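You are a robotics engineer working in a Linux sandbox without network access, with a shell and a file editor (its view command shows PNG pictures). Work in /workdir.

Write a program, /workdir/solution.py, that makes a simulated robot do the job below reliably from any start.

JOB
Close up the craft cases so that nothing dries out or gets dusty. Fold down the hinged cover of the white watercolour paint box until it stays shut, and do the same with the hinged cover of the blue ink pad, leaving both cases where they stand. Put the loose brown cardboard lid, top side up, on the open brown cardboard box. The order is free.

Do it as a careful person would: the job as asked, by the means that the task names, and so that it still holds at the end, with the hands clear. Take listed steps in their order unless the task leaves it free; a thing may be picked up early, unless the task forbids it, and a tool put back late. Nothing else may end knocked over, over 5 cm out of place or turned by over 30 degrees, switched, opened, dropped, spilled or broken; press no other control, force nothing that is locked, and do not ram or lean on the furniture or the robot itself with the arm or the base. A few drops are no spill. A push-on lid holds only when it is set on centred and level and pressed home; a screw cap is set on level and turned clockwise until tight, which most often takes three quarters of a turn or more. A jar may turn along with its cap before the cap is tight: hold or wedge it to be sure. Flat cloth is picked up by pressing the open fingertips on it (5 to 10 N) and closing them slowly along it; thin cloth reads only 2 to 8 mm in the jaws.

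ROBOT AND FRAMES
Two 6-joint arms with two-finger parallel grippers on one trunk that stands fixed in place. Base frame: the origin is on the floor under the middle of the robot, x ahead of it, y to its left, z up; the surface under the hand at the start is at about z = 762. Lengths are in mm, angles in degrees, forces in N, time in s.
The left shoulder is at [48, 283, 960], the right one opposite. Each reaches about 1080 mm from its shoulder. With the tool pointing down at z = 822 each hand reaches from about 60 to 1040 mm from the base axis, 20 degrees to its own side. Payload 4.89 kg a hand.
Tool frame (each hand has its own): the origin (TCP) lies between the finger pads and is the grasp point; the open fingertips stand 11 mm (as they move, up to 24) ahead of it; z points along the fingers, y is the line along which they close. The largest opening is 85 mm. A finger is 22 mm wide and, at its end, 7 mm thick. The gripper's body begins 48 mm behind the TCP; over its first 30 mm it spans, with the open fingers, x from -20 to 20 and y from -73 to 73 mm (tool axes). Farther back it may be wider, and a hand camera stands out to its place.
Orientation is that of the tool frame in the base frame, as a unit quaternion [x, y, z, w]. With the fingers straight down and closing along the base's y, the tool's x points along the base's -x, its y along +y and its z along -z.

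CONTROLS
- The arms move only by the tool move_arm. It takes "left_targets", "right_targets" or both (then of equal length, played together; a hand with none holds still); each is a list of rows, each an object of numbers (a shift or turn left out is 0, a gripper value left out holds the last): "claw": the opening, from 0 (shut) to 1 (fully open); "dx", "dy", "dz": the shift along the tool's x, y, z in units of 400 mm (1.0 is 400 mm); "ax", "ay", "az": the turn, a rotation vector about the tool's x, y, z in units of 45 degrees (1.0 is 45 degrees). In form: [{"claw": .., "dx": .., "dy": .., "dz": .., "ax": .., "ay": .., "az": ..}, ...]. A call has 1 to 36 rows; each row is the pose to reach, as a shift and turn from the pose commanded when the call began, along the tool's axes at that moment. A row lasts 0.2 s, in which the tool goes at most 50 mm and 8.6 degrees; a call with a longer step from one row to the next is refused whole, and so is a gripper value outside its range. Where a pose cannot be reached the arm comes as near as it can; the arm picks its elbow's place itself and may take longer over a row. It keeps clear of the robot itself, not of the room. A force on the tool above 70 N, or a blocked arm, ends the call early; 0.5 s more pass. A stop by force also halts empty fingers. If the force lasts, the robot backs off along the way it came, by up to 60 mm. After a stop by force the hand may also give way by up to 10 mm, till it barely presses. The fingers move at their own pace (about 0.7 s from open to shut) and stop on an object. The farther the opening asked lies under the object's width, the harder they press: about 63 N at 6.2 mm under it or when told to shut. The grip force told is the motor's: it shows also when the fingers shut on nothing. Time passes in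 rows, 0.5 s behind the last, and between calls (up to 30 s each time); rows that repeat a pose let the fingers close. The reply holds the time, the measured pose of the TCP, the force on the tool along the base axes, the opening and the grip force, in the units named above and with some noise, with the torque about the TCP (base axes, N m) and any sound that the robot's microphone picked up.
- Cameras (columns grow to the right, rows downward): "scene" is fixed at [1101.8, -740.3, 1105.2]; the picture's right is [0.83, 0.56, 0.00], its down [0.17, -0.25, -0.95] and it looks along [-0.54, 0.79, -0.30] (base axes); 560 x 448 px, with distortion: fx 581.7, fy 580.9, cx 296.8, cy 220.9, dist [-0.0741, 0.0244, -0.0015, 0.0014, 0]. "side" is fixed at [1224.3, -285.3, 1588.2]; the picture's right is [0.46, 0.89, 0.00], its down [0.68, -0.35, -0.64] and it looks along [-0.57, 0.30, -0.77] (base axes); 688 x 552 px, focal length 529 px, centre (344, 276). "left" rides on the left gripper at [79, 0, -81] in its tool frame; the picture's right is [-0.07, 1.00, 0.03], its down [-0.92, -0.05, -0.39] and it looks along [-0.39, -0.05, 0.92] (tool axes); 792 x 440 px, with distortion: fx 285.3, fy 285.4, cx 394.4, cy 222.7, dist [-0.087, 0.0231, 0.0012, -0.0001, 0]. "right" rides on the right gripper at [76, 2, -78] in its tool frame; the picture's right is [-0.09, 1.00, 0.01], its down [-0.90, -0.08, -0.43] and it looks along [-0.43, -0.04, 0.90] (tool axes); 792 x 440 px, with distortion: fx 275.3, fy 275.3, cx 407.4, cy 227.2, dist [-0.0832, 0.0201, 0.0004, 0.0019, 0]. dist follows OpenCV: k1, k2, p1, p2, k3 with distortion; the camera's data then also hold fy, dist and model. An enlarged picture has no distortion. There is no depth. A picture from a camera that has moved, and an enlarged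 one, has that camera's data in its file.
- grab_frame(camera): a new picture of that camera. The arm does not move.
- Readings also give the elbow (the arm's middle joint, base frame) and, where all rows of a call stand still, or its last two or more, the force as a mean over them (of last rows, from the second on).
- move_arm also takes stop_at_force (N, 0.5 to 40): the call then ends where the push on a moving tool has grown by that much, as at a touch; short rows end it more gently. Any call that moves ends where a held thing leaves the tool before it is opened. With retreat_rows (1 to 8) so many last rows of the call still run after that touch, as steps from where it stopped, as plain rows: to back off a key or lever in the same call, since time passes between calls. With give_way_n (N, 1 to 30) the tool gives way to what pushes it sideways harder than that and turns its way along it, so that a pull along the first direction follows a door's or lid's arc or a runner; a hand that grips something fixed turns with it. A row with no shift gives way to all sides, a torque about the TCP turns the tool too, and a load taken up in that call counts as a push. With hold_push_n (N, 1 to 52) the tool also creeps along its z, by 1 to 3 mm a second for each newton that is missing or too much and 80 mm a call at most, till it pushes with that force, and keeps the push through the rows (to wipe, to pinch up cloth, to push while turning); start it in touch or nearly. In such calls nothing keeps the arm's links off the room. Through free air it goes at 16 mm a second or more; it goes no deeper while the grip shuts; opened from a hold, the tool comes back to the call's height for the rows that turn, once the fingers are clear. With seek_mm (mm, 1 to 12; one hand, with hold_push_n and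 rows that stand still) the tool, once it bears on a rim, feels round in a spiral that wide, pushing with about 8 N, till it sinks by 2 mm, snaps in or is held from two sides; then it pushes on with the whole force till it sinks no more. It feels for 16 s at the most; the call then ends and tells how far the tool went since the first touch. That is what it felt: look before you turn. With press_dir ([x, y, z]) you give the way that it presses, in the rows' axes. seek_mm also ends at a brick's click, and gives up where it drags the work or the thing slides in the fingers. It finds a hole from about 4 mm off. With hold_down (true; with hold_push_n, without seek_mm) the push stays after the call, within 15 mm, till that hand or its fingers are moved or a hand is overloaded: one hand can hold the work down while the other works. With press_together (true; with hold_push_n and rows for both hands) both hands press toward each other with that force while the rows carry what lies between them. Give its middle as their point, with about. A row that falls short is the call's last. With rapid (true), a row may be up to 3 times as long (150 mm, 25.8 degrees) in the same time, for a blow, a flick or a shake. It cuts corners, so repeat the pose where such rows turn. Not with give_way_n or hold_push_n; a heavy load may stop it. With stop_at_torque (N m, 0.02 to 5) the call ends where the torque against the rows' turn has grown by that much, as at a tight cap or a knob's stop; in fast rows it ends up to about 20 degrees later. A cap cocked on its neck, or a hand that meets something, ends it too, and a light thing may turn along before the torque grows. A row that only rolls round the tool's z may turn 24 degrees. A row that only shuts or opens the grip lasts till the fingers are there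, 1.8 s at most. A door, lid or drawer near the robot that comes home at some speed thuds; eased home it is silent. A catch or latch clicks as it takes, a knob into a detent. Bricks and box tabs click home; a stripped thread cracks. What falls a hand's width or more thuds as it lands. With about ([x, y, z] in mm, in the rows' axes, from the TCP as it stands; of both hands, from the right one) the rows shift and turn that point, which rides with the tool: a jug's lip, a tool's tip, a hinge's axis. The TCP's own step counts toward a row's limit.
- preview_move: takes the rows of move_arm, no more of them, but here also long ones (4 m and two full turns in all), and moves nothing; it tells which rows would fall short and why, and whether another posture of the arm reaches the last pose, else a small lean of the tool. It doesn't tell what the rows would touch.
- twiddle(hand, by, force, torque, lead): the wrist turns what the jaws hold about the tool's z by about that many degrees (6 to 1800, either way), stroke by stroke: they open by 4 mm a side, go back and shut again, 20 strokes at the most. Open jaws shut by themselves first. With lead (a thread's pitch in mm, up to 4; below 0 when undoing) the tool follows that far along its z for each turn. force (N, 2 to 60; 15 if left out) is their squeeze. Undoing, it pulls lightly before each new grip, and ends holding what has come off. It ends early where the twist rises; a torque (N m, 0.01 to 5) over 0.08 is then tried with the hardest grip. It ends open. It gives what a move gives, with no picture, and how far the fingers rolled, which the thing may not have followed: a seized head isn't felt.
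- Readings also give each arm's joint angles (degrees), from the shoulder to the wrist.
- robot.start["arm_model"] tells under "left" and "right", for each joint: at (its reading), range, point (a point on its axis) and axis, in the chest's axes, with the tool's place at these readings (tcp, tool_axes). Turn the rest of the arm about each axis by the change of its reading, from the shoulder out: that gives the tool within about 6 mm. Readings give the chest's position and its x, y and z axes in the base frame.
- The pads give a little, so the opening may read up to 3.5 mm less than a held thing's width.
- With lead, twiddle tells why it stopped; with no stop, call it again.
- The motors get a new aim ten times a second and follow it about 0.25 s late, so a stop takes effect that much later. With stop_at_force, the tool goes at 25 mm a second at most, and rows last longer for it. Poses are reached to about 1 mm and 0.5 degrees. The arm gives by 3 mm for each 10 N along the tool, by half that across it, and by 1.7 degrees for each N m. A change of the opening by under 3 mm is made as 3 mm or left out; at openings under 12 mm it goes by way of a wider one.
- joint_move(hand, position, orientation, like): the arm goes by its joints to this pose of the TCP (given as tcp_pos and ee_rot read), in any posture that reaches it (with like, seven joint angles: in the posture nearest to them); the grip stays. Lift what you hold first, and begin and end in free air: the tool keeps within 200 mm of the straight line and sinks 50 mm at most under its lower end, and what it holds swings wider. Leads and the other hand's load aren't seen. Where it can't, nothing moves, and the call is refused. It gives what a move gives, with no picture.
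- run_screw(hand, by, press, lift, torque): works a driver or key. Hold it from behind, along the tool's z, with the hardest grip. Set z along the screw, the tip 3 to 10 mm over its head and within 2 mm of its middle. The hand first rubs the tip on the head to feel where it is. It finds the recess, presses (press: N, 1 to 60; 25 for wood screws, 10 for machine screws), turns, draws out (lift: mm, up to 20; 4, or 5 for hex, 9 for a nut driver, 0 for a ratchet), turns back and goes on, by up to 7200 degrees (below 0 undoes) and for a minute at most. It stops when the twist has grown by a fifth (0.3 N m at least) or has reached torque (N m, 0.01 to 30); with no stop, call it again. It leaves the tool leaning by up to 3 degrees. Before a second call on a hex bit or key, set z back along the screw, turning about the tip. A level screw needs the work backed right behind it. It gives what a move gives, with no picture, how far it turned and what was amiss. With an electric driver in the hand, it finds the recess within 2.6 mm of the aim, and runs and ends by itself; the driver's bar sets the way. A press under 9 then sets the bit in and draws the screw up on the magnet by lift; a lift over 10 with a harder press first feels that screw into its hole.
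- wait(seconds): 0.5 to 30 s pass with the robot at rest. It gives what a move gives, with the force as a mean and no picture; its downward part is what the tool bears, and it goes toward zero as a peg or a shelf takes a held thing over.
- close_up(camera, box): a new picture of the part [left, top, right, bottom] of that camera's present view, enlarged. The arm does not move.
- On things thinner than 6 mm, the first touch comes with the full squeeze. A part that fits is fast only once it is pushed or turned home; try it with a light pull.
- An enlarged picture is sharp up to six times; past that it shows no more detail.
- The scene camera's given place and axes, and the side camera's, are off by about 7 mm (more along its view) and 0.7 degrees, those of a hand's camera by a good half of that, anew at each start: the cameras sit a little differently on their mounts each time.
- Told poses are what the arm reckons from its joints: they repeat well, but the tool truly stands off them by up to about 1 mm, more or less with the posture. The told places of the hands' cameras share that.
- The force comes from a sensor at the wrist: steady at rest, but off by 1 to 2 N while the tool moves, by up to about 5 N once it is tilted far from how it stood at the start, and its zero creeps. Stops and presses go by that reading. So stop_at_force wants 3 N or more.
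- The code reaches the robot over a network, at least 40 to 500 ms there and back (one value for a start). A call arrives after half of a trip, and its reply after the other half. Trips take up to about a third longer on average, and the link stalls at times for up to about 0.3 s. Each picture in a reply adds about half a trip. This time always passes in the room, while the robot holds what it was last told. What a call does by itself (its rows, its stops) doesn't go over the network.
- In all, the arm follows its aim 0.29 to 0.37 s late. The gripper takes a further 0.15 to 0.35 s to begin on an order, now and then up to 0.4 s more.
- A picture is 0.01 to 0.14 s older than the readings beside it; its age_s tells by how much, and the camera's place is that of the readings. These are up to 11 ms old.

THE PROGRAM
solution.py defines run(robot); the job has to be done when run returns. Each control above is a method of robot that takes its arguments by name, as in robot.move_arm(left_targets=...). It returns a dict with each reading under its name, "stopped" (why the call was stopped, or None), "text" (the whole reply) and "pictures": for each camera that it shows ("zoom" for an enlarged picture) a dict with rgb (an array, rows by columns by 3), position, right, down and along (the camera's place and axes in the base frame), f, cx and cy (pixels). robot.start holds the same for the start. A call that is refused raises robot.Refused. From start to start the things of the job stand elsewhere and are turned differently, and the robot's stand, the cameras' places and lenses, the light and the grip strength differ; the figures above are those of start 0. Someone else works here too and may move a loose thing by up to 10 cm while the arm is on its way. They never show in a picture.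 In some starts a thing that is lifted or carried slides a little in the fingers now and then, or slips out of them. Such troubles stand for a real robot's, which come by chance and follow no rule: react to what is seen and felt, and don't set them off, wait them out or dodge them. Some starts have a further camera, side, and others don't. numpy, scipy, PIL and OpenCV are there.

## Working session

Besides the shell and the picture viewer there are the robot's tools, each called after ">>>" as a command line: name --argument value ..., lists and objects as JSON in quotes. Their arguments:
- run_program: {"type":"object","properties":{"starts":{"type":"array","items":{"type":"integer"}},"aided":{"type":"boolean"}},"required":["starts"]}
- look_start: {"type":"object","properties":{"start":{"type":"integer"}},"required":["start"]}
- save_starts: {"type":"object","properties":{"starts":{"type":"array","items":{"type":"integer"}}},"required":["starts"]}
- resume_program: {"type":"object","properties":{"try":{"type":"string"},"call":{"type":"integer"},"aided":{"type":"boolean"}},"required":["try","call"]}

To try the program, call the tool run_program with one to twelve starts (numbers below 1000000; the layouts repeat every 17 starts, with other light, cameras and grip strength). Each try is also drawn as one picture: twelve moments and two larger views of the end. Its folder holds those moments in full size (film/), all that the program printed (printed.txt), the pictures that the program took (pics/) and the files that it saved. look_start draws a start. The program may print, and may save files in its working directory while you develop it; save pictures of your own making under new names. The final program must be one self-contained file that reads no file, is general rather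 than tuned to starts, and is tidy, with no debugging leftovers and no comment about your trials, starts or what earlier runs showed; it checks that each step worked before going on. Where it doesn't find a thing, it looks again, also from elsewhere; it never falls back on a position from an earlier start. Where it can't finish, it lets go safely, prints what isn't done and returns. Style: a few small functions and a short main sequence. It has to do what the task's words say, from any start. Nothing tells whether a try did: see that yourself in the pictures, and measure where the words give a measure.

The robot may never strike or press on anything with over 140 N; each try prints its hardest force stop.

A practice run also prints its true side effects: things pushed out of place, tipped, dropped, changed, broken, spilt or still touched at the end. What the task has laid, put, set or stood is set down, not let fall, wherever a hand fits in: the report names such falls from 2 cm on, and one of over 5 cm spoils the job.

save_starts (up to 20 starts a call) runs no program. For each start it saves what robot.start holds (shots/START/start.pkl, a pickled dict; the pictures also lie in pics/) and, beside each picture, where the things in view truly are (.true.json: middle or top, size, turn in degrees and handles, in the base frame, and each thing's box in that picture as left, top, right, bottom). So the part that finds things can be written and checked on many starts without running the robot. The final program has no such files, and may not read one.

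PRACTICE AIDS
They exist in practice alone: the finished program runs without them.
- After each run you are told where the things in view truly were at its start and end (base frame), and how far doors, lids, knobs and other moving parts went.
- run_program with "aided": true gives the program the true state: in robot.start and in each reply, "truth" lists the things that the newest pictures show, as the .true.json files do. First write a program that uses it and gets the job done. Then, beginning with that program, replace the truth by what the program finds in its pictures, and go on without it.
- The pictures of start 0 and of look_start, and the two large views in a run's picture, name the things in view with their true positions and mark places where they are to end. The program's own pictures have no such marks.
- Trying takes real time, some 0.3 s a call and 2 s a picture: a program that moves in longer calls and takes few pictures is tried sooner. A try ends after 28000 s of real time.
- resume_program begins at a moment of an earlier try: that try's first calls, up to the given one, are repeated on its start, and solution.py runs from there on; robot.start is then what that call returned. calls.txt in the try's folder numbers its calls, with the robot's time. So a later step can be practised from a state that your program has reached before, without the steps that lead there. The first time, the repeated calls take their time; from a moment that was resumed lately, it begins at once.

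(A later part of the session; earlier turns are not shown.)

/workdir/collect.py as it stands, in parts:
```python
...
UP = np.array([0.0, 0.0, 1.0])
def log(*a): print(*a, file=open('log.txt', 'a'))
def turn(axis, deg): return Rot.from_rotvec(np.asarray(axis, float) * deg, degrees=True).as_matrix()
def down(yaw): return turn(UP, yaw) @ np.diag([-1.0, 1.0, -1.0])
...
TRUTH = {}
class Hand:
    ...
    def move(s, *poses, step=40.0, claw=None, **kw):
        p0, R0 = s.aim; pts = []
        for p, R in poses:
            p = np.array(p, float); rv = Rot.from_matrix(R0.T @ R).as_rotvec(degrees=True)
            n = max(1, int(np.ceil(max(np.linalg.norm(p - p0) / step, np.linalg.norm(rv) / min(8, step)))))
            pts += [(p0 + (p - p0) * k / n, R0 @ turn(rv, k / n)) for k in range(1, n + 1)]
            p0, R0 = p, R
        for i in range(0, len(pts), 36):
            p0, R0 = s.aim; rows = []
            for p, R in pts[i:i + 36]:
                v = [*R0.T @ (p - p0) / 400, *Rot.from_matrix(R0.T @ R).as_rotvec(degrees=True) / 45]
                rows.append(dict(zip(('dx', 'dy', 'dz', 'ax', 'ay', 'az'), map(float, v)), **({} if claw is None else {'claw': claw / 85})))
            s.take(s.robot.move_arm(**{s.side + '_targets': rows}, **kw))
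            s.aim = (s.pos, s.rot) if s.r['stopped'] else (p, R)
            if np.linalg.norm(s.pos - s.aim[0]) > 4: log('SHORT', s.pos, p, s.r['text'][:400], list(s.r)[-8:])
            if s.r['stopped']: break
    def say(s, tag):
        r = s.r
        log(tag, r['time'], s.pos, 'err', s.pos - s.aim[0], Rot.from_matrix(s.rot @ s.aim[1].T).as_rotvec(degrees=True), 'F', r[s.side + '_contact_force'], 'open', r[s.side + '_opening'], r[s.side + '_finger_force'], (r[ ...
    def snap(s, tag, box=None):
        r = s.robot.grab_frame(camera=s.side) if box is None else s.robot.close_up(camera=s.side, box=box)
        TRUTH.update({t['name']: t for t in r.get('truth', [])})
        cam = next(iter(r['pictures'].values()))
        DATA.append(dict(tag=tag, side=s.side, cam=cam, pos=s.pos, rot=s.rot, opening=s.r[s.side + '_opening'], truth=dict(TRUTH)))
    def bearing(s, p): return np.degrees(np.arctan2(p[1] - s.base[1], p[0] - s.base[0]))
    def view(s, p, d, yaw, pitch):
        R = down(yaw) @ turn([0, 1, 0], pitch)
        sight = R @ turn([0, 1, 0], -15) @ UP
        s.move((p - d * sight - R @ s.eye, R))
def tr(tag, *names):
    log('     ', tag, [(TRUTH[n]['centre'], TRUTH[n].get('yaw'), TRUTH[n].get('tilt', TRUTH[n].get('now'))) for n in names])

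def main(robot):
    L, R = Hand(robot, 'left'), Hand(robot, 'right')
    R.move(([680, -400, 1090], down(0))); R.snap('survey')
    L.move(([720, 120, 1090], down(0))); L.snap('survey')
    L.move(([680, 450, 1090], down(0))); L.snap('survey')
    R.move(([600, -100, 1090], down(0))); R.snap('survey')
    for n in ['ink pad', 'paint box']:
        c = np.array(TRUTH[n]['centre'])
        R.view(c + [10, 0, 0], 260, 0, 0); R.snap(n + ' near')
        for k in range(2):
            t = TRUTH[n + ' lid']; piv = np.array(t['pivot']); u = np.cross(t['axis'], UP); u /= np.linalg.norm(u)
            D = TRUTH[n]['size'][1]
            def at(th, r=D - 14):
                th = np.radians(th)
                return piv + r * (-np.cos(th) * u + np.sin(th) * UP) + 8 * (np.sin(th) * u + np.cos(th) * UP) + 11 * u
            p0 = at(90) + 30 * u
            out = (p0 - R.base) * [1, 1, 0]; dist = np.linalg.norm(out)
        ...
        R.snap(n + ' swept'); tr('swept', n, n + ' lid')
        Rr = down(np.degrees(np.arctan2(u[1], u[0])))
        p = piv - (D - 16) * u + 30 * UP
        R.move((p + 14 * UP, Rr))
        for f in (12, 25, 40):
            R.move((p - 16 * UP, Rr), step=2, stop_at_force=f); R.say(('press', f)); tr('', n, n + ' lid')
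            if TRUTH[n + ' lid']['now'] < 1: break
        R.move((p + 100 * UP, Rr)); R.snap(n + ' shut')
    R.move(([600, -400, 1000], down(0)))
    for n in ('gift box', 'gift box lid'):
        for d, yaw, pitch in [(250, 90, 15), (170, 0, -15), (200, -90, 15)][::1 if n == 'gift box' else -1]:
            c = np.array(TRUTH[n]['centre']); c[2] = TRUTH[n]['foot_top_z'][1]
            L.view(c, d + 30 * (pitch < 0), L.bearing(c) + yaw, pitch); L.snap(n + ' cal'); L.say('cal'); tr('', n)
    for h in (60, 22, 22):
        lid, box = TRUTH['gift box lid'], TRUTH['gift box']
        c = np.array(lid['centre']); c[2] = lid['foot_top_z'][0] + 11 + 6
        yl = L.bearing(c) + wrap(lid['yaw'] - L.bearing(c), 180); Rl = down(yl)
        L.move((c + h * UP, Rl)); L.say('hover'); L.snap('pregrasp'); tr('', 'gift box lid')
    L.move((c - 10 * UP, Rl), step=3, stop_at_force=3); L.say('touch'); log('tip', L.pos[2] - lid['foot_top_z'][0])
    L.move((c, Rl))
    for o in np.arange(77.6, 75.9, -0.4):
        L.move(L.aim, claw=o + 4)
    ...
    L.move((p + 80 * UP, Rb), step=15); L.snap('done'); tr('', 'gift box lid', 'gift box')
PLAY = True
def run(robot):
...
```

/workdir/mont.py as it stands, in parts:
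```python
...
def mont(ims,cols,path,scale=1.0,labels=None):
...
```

```bash
cd /workdir; d=$(ls -d runs/* | tail -1); cat $d/log.txt | cut -c1-150; python3 -c "
import glob,cv2; from mont import *
g=[x for x in sorted(glob.glob('$d/pics/*.png')) if '/000' not in x][:6]
mont([cv2.imread(x)[:,:,::-1] for x in g],3,'v/b.jpg',0.7)"
```

```text
      before [([821.0, 2.0, 770.0], -84.0, 0), ([865.0, 7.0, 805.0], None, 100.5)]
in 10.1 [871.1   7.3 832.6] err [0.1 0.4 0.5] [ 0.   0.  -0.3] F [0.7, -1.2, 0.9] open 40.1 0.0  
       [([821.0, 2.0, 770.0], -84.0, 0), ([865.0, 7.0, 805.0], None, 100.5)]
fork 12.0 [871.    7.4 832.4] err [-0.   0.5  0.3] [-0.1  0.1 -0.3] F [0.9, -1.2, 1.4] open 12.7 0.0  
       [([822.0, 2.0, 770.0], -84.0, 0), ([868.0, 7.0, 805.0], None, 102.5)]
      18 [([823.0, 2.0, 770.0], -84.0, 0), ([868.0, 7.0, 805.0], None, 101.4)]
      21 [([827.0, 2.0, 770.0], -84.0, 0), ([870.0, 7.0, 806.0], None, 98.9)]
      24 [([830.0, 3.0, 770.0], -84.0, 0), ([872.0, 7.0, 806.0], None, 95.6)]
      27 [([834.0, 3.0, 770.0], -84.0, 0), ([874.0, 7.0, 807.0], None, 92.4)]
      (92.2, 17.700000000000003) [([837.0, 4.0, 770.0], -84.0, 0), ([877.0, 8.0, 807.0], None, 93.0)]
      (90, 17.700000000000003) [([836.0, 4.0, 770.0], -84.0, 0), ([875.0, 8.0, 807.0], None, 91.4)]
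      (85, 17.700000000000003) [([837.0, 4.0, 770.0], -84.0, 0), ([872.0, 8.0, 807.0], None, 86.0)]
      (80, 17.700000000000003) [([837.0, 4.0, 770.0], -84.0, 0), ([869.0, 7.0, 807.0], None, 80.6)]
      (70, 17.700000000000003) [([837.0, 4.0, 770.0], -84.0, 0), ([864.0, 7.0, 807.0], None, 71.5)]
      (65, 17.700000000000003) [([837.0, 4.0, 770.0], -84.0, 0), ([861.0, 6.0, 806.0], None, 66.6)]
bent 29.5 [846.9   4.7 831.8] err [-0.1 -0.1  0.5] [ 0.1 -0.2 -0. ] F [-0.3, -1.6, 0.2] open 12.7 0.0  
      open [([837.0, 4.0, 770.0], -84.0, 0), ([861.0, 6.0, 806.0], None, 66.6)]
      out [([837.0, 4.0, 770.0], -84.0, 0), ([861.0, 6.0, 806.0], None, 66.6)]
SHORT [864.8   6.3 947.2] [871.    7.4 954. ] time: 38.0
left_tcp_pos: [679.1, 450.1, 1089.9]
left_ee_rot: [0.0, 1.0, 0.0, 0.0]
left_contact_force: [0.4, -0.2, -0.1]
left_moment: [0.05, 0.04, 0.01]
left_opening: 85.2
left_finger_force: 0.1
left_joint angles: [-15.3, 15.7, 0.0, 79.7, 95.5, 90.0, -15.3]
left_elbow: [173.2, 444.0, 1368.9]
right_tcp_pos: [864.8, 6.3, 947.2]
right_ee_rot: [0.743, -0.668, 0.023, -0.025]
right_contact_force: [0.3, - ['right_joint angles', 'right_elbow', 'right hand out of reach, approached as far as the arm can', "right joints allow a 
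      out [([837.0, 4.0, 770.0], -84.0, 0), ([861.0, 6.0, 806.0], None, 66.6)]
SHORT [ 891.  -242.   878.3] [ 892.7 -241.9  885.5] time: 41.0
left_tcp_pos: [679.1, 450.6, 1089.9]
left_ee_rot: [0.0, 1.0, 0.0, 0.0]
left_contact_force: [0.5, 0.0, 0.4]
left_moment: [0.01, 0.05, -0.01]
left_opening: 85.2
left_finger_force: 0.1
left_joint angles: [-15.3, 15.7, 0.0, 79.8, 95.5, 90.0, -15.3]
left_elbow: [173.2, 444.0, 1368.9]
right_tcp_pos: [891.0, -242.0, 878.3]
right_ee_rot: [0.74, -0.662, 0.079, -0.086]
right_contact_force: [-0.1, ['right_finger_force', 'right_joint angles', 'right_elbow', "right joints allow a turn about the tool's z of", 'chest posi
      before [([848.0, -247.0, 772.0], -84.0, 0), ([895.0, -242.0, 808.0], None, 100.2)]
SHORT [ 901.8 -241.   828.8] [ 900.4 -241.1  836.2] time: 44.7
left_tcp_pos: [679.1, 450.5, 1089.9]
left_ee_rot: [0.0, 1.0, 0.0, 0.0]
left_contact_force: [0.6, -0.2, 0.2]
left_moment: [0.06, 0.06, 0.0]
left_opening: 85.2
left_finger_force: 0.0
left_joint angles: [-15.3, 15.7, 0.0, 79.7, 95.5, 90.0, -15.3]
left_elbow: [173.2, 444.0, 1368.9]
right_tcp_pos: [901.8, -241.0, 828.8]
right_ee_rot: [0.743, -0.665, 0.049, -0.058]
right_contact_force: [-0.1, ['right_finger_force', 'right_joint angles', 'right_elbow', "right joints allow a turn about the tool's z of", 'chest posi
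in 44.7 [ 901.8 -241.   828.8] err [ 1.4  0.1 -7.4] [ 0.7 -3.9  0. ] F [-0.1, -0.8, 0.0] open 40.1 0.1  
       [([848.0, -247.0, 772.0], -84.0, 0), ([895.0, -242.0, 808.0], None, 100.2)]
SHORT [ 901.7 -241.1  829.1] [ 900.4 -241.1  836.2] time: 46.8
left_tcp_pos: [679.1, 450.5, 1089.9]
left_ee_rot: [0.0, 1.0, 0.0, 0.0]
left_contact_force: [0.6, -0.1, 0.4]
left_mean force: [0.36, -0.16, 0.55]
left_moment: [0.03, 0.07, 0.01]
left_opening: 85.2
left_finger_force: 0.0
left_joint angles: [-15.3, 15.7, 0.0, 79.7, 95.5, 90.0, -15.3]
left_elbow: [173.2, 444.0, 1368.9]
right_tcp_pos: [901.7, -241.1, 829.1]
right_ee_rot: [0.743, -0.665, 0.04 ['right_finger_force', 'right_joint angles', 'right_elbow', "right joints allow a turn about the tool's z of", 'che
fork 46.8 [ 901.7 -241.1  829.1] err [ 1.3 -0.  -7.1] [ 0.7 -3.9  0. ] F [0.4, -0.5, 0.9] open 12.7 0.2  
       [([861.0, -245.0, 772.0], -84.0, 0), ([902.0, -241.0, 809.0], None, 91.6)]
SHORT [ 901.9 -240.2  829.4] [ 900.8 -241.   836.2] time: 48.4
left_tcp_pos: [679.1, 450.4, 1089.9]
left_ee_rot: [0.0, 1.0, 0.0, 0.0]
left_contact_force: [0.1, 0.0, 0.7]
left_moment: [0.02, 0.01, 0.01]
left_opening: 85.2
left_finger_force: 0.0
left_joint angles: [-15.3, 15.7, 0.0, 79.7, 95.5, 90.0, -15.3]
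left_elbow: [173.2, 444.0, 1368.9]
right_tcp_pos: [901.9, -240.2, 829.4]
right_ee_rot: [0.741, -0.664, 0.068, -0.074]
right_contact_force: [0.2,  ['right_finger_force', 'right_joint angles', 'right_elbow', "right joints allow a turn about the tool's z of", 'chest posi
      18 [([861.0, -245.0, 772.0], -84.0, 0), ([902.0, -241.0, 809.0], None, 91.6)]
SHORT [ 902.9 -240.6  829.7] [ 901.3 -241.   836.3] time: 49.9
left_tcp_pos: [679.1, 450.4, 1089.9]
left_ee_rot: [0.0, 1.0, 0.0, 0.0]
left_contact_force: [0.3, -0.2, 0.6]
left_moment: [0.05, 0.04, 0.0]
left_opening: 85.2
left_finger_force: 0.0
left_joint angles: [-15.3, 15.7, 0.0, 79.7, 95.5, 90.0, -15.3]
left_elbow: [173.2, 444.0, 1368.9]
right_tcp_pos: [902.9, -240.6, 829.7]
right_ee_rot: [0.739, -0.662, 0.084, -0.094]
right_contact_force: [0.2,  ['right_finger_force', 'right_joint angles', 'right_elbow', "right joints allow a turn about the tool's z of", 'chest posi
      21 [([863.0, -245.0, 772.0], -84.0, 0), ([903.0, -241.0, 809.0], None, 90.1)]
SHORT [ 903.  -241.   829.8] [ 901.7 -240.9  836.4] time: 51.4
left_tcp_pos: [679.0, 450.5, 1089.9]
left_ee_rot: [0.0, 1.0, 0.0, 0.0]
left_contact_force: [0.2, 0.1, 0.6]
left_moment: [0.02, 0.0, 0.01]
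left_opening: 85.2
left_finger_force: 0.2
left_joint angles: [-15.3, 15.7, 0.0, 79.7, 95.5, 90.0, -15.3]
left_elbow: [173.2, 444.0, 1368.9]
right_tcp_pos: [903.0, -241.0, 829.8]
right_ee_rot: [0.736, -0.659, 0.102, -0.113]
right_contact_force: [0.1, - ['right_finger_force', 'right_joint angles', 'right_elbow', "right joints allow a turn about the tool's z of", 'chest pos
      24 [([866.0, -245.0, 772.0], -84.0, 0), ([905.0, -241.0, 809.0], None, 87.2)]
SHORT [ 902.9 -240.5  829.7] [ 902.1 -240.9  836.5] time: 52.9
left_tcp_pos: [679.1, 450.5, 1089.9]
left_ee_rot: [0.0, 1.0, 0.0, 0.0]
left_contact_force: [0.2, -0.2, 0.2]
left_moment: [0.05, 0.02, 0.01]
left_opening: 85.2
left_finger_force: 0.0
left_joint angles: [-15.3, 15.7, 0.0, 79.7, 95.5, 90.0, -15.3]
left_elbow: [173.2, 444.0, 1368.9]
right_tcp_pos: [902.9, -240.5, 829.7]
right_ee_rot: [0.733, -0.657, 0.118, -0.133]
right_contact_force: [-0.1 ['right_finger_force', 'right_joint angles', 'right_elbow', "right joints allow a turn about the tool's z of", 'chest posit
      27 [([869.0, -244.0, 772.0], -84.0, 0), ([906.0, -241.0, 809.0], None, 84.1)]
SHORT [ 903.4 -241.4  831.3] [ 902.5 -241.2  838.3] time: 55.4
left_tcp_pos: [679.1, 450.5, 1089.9]
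left_ee_rot: [0.0, 1.0, 0.0, 0.0]
left_contact_force: [0.3, 0.3, 0.7]
left_moment: [-0.02, 0.03, 0.01]
left_opening: 85.2
left_finger_force: 0.1
left_joint angles: [-15.3, 15.7, 0.0, 79.7, 95.5, 90.0, -15.3]
left_elbow: [173.2, 444.0, 1368.9]
right_tcp_pos: [903.4, -241.4, 831.3]
right_ee_rot: [0.734, -0.657, 0.115, -0.128]
right_contact_force: [0.6, ['right_finger_force', 'right_joint angles', 'right_elbow', "right joints allow a turn about the tool's z of", 'chest posit
      (84.0, 9.799999999999997) [([869.0, -245.0, 772.0], -84.0, 0), ([906.0, -241.0, 809.0], None, 84.5)]
SHORT [ 899.4 -241.3  830.7] [ 898.  -241.7  838.1] time: 57.1
left_tcp_pos: [679.1, 450.5, 1089.9]
left_ee_rot: [0.0, 1.0, 0.0, 0.0]
left_contact_force: [0.1, 0.1, 0.8]
left_moment: [0.0, 0.0, 0.01]
left_opening: 85.2
left_finger_force: 0.1
left_joint angles: [-15.3, 15.7, 0.0, 79.7, 95.5, 90.0, -15.3]
left_elbow: [173.2, 444.0, 1368.9]
right_tcp_pos: [899.4, -241.3, 830.7]
right_ee_rot: [0.729, -0.653, 0.136, -0.154]
right_contact_force: [0.5, -1 ['right_finger_force', 'right_joint angles', 'right_elbow', "right joints allow a turn about the tool's z of", 'chest po
      (80, 9.799999999999997) [([869.0, -245.0, 772.0], -84.0, 0), ([904.0, -241.0, 809.0], None, 80.9)]
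SHORT [ 887.9 -242.8  828. ] [ 886.9 -242.9  836. ] time: 59.4
left_tcp_pos: [679.1, 450.5, 1089.9]
left_ee_rot: [0.0, 1.0, 0.0, 0.0]
left_contact_force: [0.4, -0.4, 0.6]
left_moment: [0.08, 0.05, 0.0]
left_opening: 85.2
left_finger_force: 0.0
left_joint angles: [-15.3, 15.7, 0.0, 79.7, 95.5, 90.0, -15.3]
left_elbow: [173.2, 444.0, 1368.9]
right_tcp_pos: [887.9, -242.8, 828.0]
right_ee_rot: [0.713, -0.639, 0.192, -0.214]
right_contact_force: [0.4,  ['right_finger_force', 'right_joint angles', 'right_elbow', "right joints allow a turn about the tool's z of", 'chest posi
      (70, 9.799999999999997) [([869.0, -245.0, 772.0], -84.0, 0), ([896.0, -242.0, 809.0], None, 69.4)]
SHORT [ 883.  -243.2  825.8] [ 881.5 -243.5  834.3] time: 61.1
left_tcp_pos: [679.1, 450.5, 1089.9]
left_ee_rot: [0.0, 1.0, 0.0, 0.0]
left_contact_force: [0.0, 0.1, 0.9]
left_moment: [0.01, 0.0, 0.01]
left_opening: 85.2
left_finger_force: 0.1
left_joint angles: [-15.3, 15.7, 0.0, 79.7, 95.5, 90.0, -15.3]
left_elbow: [173.2, 444.0, 1368.9]
right_tcp_pos: [883.0, -243.2, 825.8]
right_ee_rot: [0.703, -0.63, 0.219, -0.246]
right_contact_force: [0.0, -1 ['right_finger_force', 'right_joint angles', 'right_elbow', "right joints allow a turn about the tool's z of", 'chest po
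      (65, 9.799999999999997) [([869.0, -245.0, 772.0], -84.0, 0), ([893.0, -242.0, 808.0], None, 64.0)]
bent 61.1 [ 883.  -243.2  825.8] err [ 1.5  0.3 -8.5] [ 0.5 -3.6 -0. ] F [0.0, -1.1, 0.2] open 12.7 0.0  
SHORT [ 883.  -243.1  826.2] [ 881.5 -243.5  834.3] time: 64.0
left_tcp_pos: [679.1, 450.5, 1089.9]
left_ee_rot: [0.0, 1.0, 0.0, 0.0]
left_contact_force: [0.2, 0.0, 0.4]
left_mean force: [0.22, 0.02, 0.59]
left_moment: [0.02, 0.03, 0.01]
left_opening: 85.2
left_finger_force: 0.0
left_joint angles: [-15.3, 15.7, 0.0, 79.7, 95.5, 90.0, -15.3]
left_elbow: [173.2, 444.0, 1368.9]
right_tcp_pos: [883.0, -243.1, 826.2]
right_ee_rot: [0.703, -0.63, 0.22, - ['right_finger_force', 'right_joint angles', 'right_elbow', "right joints allow a turn about the tool's z of", 'c
      open [([869.0, -245.0, 772.0], -84.0, 0), ([893.0, -242.0, 808.0], None, 64.0)]
SHORT [ 845.9 -247.6  872.8] [ 847.4 -247.3  883.6] time: 66.5
left_tcp_pos: [679.0, 450.4, 1089.9]
left_ee_rot: [0.0, 1.0, 0.0, 0.0]
left_contact_force: [0.0, -0.3, 0.5]
left_moment: [0.06, 0.0, 0.01]
left_opening: 85.2
left_finger_force: 0.1
left_joint angles: [-15.3, 15.7, 0.0, 79.7, 95.5, 90.0, -15.3]
left_elbow: [173.2, 444.0, 1368.9]
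right_tcp_pos: [845.9, -247.6, 872.8]
right_ee_rot: [0.703, -0.63, 0.219, -0.246]
right_contact_force: [-0.6,  ['right_finger_force', 'right_joint angles', 'right_elbow', "right joints allow a turn about the tool's z of", 'chest pos
      out [([869.0, -245.0, 772.0], -84.0, 0), ([893.0, -242.0, 808.0], None, 64.0)]
SHORT [ 901.1 -241.   950.6] [ 908.  -240.6  958. ] time: 69.2
left_tcp_pos: [679.2, 450.6, 1089.9]
left_ee_rot: [0.0, 1.0, 0.0, 0.0]
left_contact_force: [0.7, -0.1, 0.7]
left_moment: [0.01, 0.08, 0.0]
left_opening: 85.2
left_finger_force: 0.1
left_joint angles: [-15.3, 15.7, 0.0, 79.8, 95.5, 90.0, -15.3]
left_elbow: [173.2, 444.0, 1368.9]
right_tcp_pos: [901.1, -241.0, 950.6]
right_ee_rot: [0.744, -0.668, 0.022, -0.025]
right_contact_force: [0.0,  ['right_finger_force', 'right_joint angles', 'right_elbow', "right joints allow a turn about the tool's z of", 'chest posi
      out [([869.0, -245.0, 772.0], -84.0, 0), ([893.0, -242.0, 808.0], None, 64.0)]
```

View /workdir/v/b.jpg

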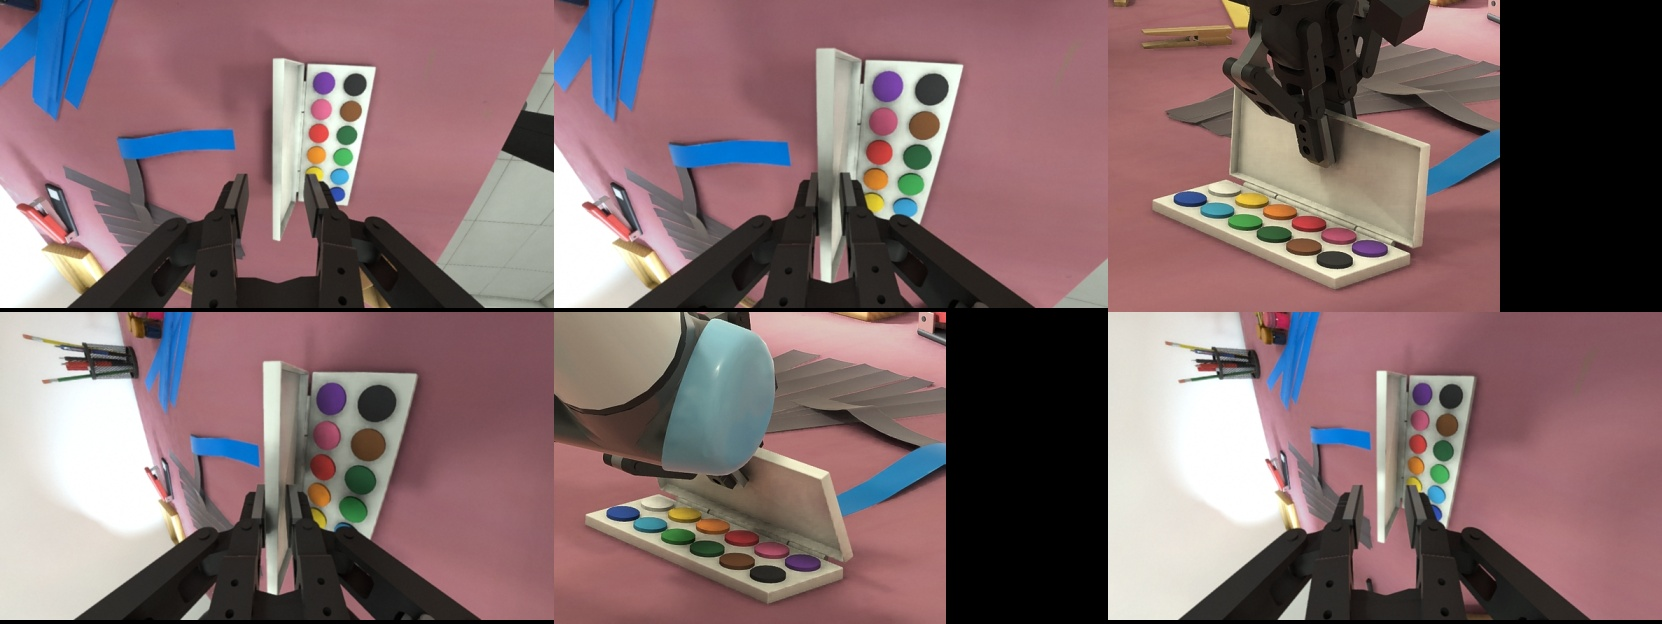

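```bash
cd /workdir; python3 - <<'E'
s=open('collect.py').read()
s=s.replace("""            s.aim = (s.pos, s.rot) if s.r['stopped'] else (p, R)
            if np.linalg.norm(s.pos - s.aim[0]) > 4: log('SHORT', s.pos, p, s.r['text'][:400], list(s.r)[-8:])
""","""            s.aim = (s.pos, s.rot) if s.r['stopped'] else (p, R)
            if np.linalg.norm(s.pos - s.aim[0]) > 3 or 'out of reach' in s.r['text']:
                log('SHORT', s.pos, p, [k for k in s.r if len(k) > 25 and 'joints allow' not in k]); s.aim = (s.pos, s.rot)
""")
s=s.replace("""        s.move((p - d * sight - R @ s.eye, R))
""","""        s.move(s.lean((p - d * sight - R @ s.eye, R), p), claw=85)
    def lean(s, pose, pivot):
        axis = turn(UP, s.bearing(pivot))[:, 1]
        for a in range(0, 45, 2):
            T = turn(axis, -a); p, R = pivot + T @ (pose[0] - pivot), T @ pose[1]
            w = p - 242 * R[:, 2] - s.base
            if np.hypot(np.sqrt(w[0] ** 2 + w[1] ** 2 - 134 ** 2) - 100, w[2]) < 800: break
        return p, R
""")
a=s.index("        c = np.array(TRUTH[n]['centre'])\n        R.view"); b=s.index("    R.move(([600, -400, 1000]")
s=s[:a]+'''        for d, yaw, pitch in [(200, -90, 15), (200, 0, -15), (230, 90, 15)]:
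            c = np.array(TRUTH[n]['centre']) + [15, 0, 55]
            R.view(c, d, R.bearing(c) + yaw, pitch); R.snap(n + ' cal')
        def spot(th, r, t):
            a = np.radians(th)
            return piv + r * (-np.cos(a) * u + np.sin(a) * UP) + t * (np.sin(a) * u + np.cos(a) * UP)
        def pose(th, back=0):
            Rr = turn(v, th - 17 - 90) @ R0
            return spot(th, D - 1, 4) + (8 - back) * Rr[:, 2], Rr
        for back in (80, 45):
            t = TRUTH[n + ' lid']; piv = np.array(t['pivot']); v = np.array(t['axis']); v /= np.linalg.norm(v); u = np.cross(v, UP)
            D = TRUTH[n]['size'][1]; R0 = down(np.degrees(np.arctan2(u[1], u[0])) + 90)
            R.move(R.lean(pose(t['now'], back), pose(t['now'], back)[0]), claw=45)
        R.snap(n + ' over'); tr('before', n, n + ' lid')
        R.move(pose(t['now']), step=5, stop_at_force=4); R.say('in')
        R.move(R.aim, claw=12.5)
        R.move(*[pose(th) for th in np.linspace(t['now'], 60, 9)], step=3, stop_at_force=6); R.say('bent'); tr('bent', n, n + ' lid')
        R.move(R.aim, claw=25)
        R.move(pose(60, 50), step=10); tr('out', n, n + ' lid')
        tip = lambda th: R.lean((spot(th, D - 14, 8) + 7 * u + 24 * UP, R0), spot(th, D - 14, 8))
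        R.move((tip(75)[0] + 20 * UP, tip(75)[1]), claw=0)
        R.move(*[tip(th) for th in range(75, 10, -10)], step=5, stop_at_force=6); R.say('swept'); tr('swept', n, n + ' lid')
        p = spot(0, D - 14, 8) + 24 * UP
        R.move((p + 60 * UP, R0)); R.snap(n + ' swept')
        R.move((p + 12 * UP, R0))
        for f in (12, 25, 40):
            R.move((p - 18 * UP, R0), step=2, stop_at_force=f); R.say(('press', f)); tr(R.pos[2] - TRUTH[n]['foot_top_z'][0], n, n + ' lid')
            if TRUTH[n + ' lid']['now'] < 1: break
        R.move((p + 80 * UP, R0)); R.snap(n + ' shut')
'''+s[b:]
s=s.replace("PLAY = True","    L.move(([450, 300, 950], down(0))); R.move(([450, -300, 950], down(0)))\nPLAY = False")
s=s.replace("for h in (60, 22, 22)","for h in (60, 22)").replace("L.snap(n + ' cal'); L.say('cal'); tr('', n)","L.snap(n + ' cal'); tr('cal', n)")
open('collect.py','w').write(s)
E
cp collect.py solution.py
```

```text
(no output)
```

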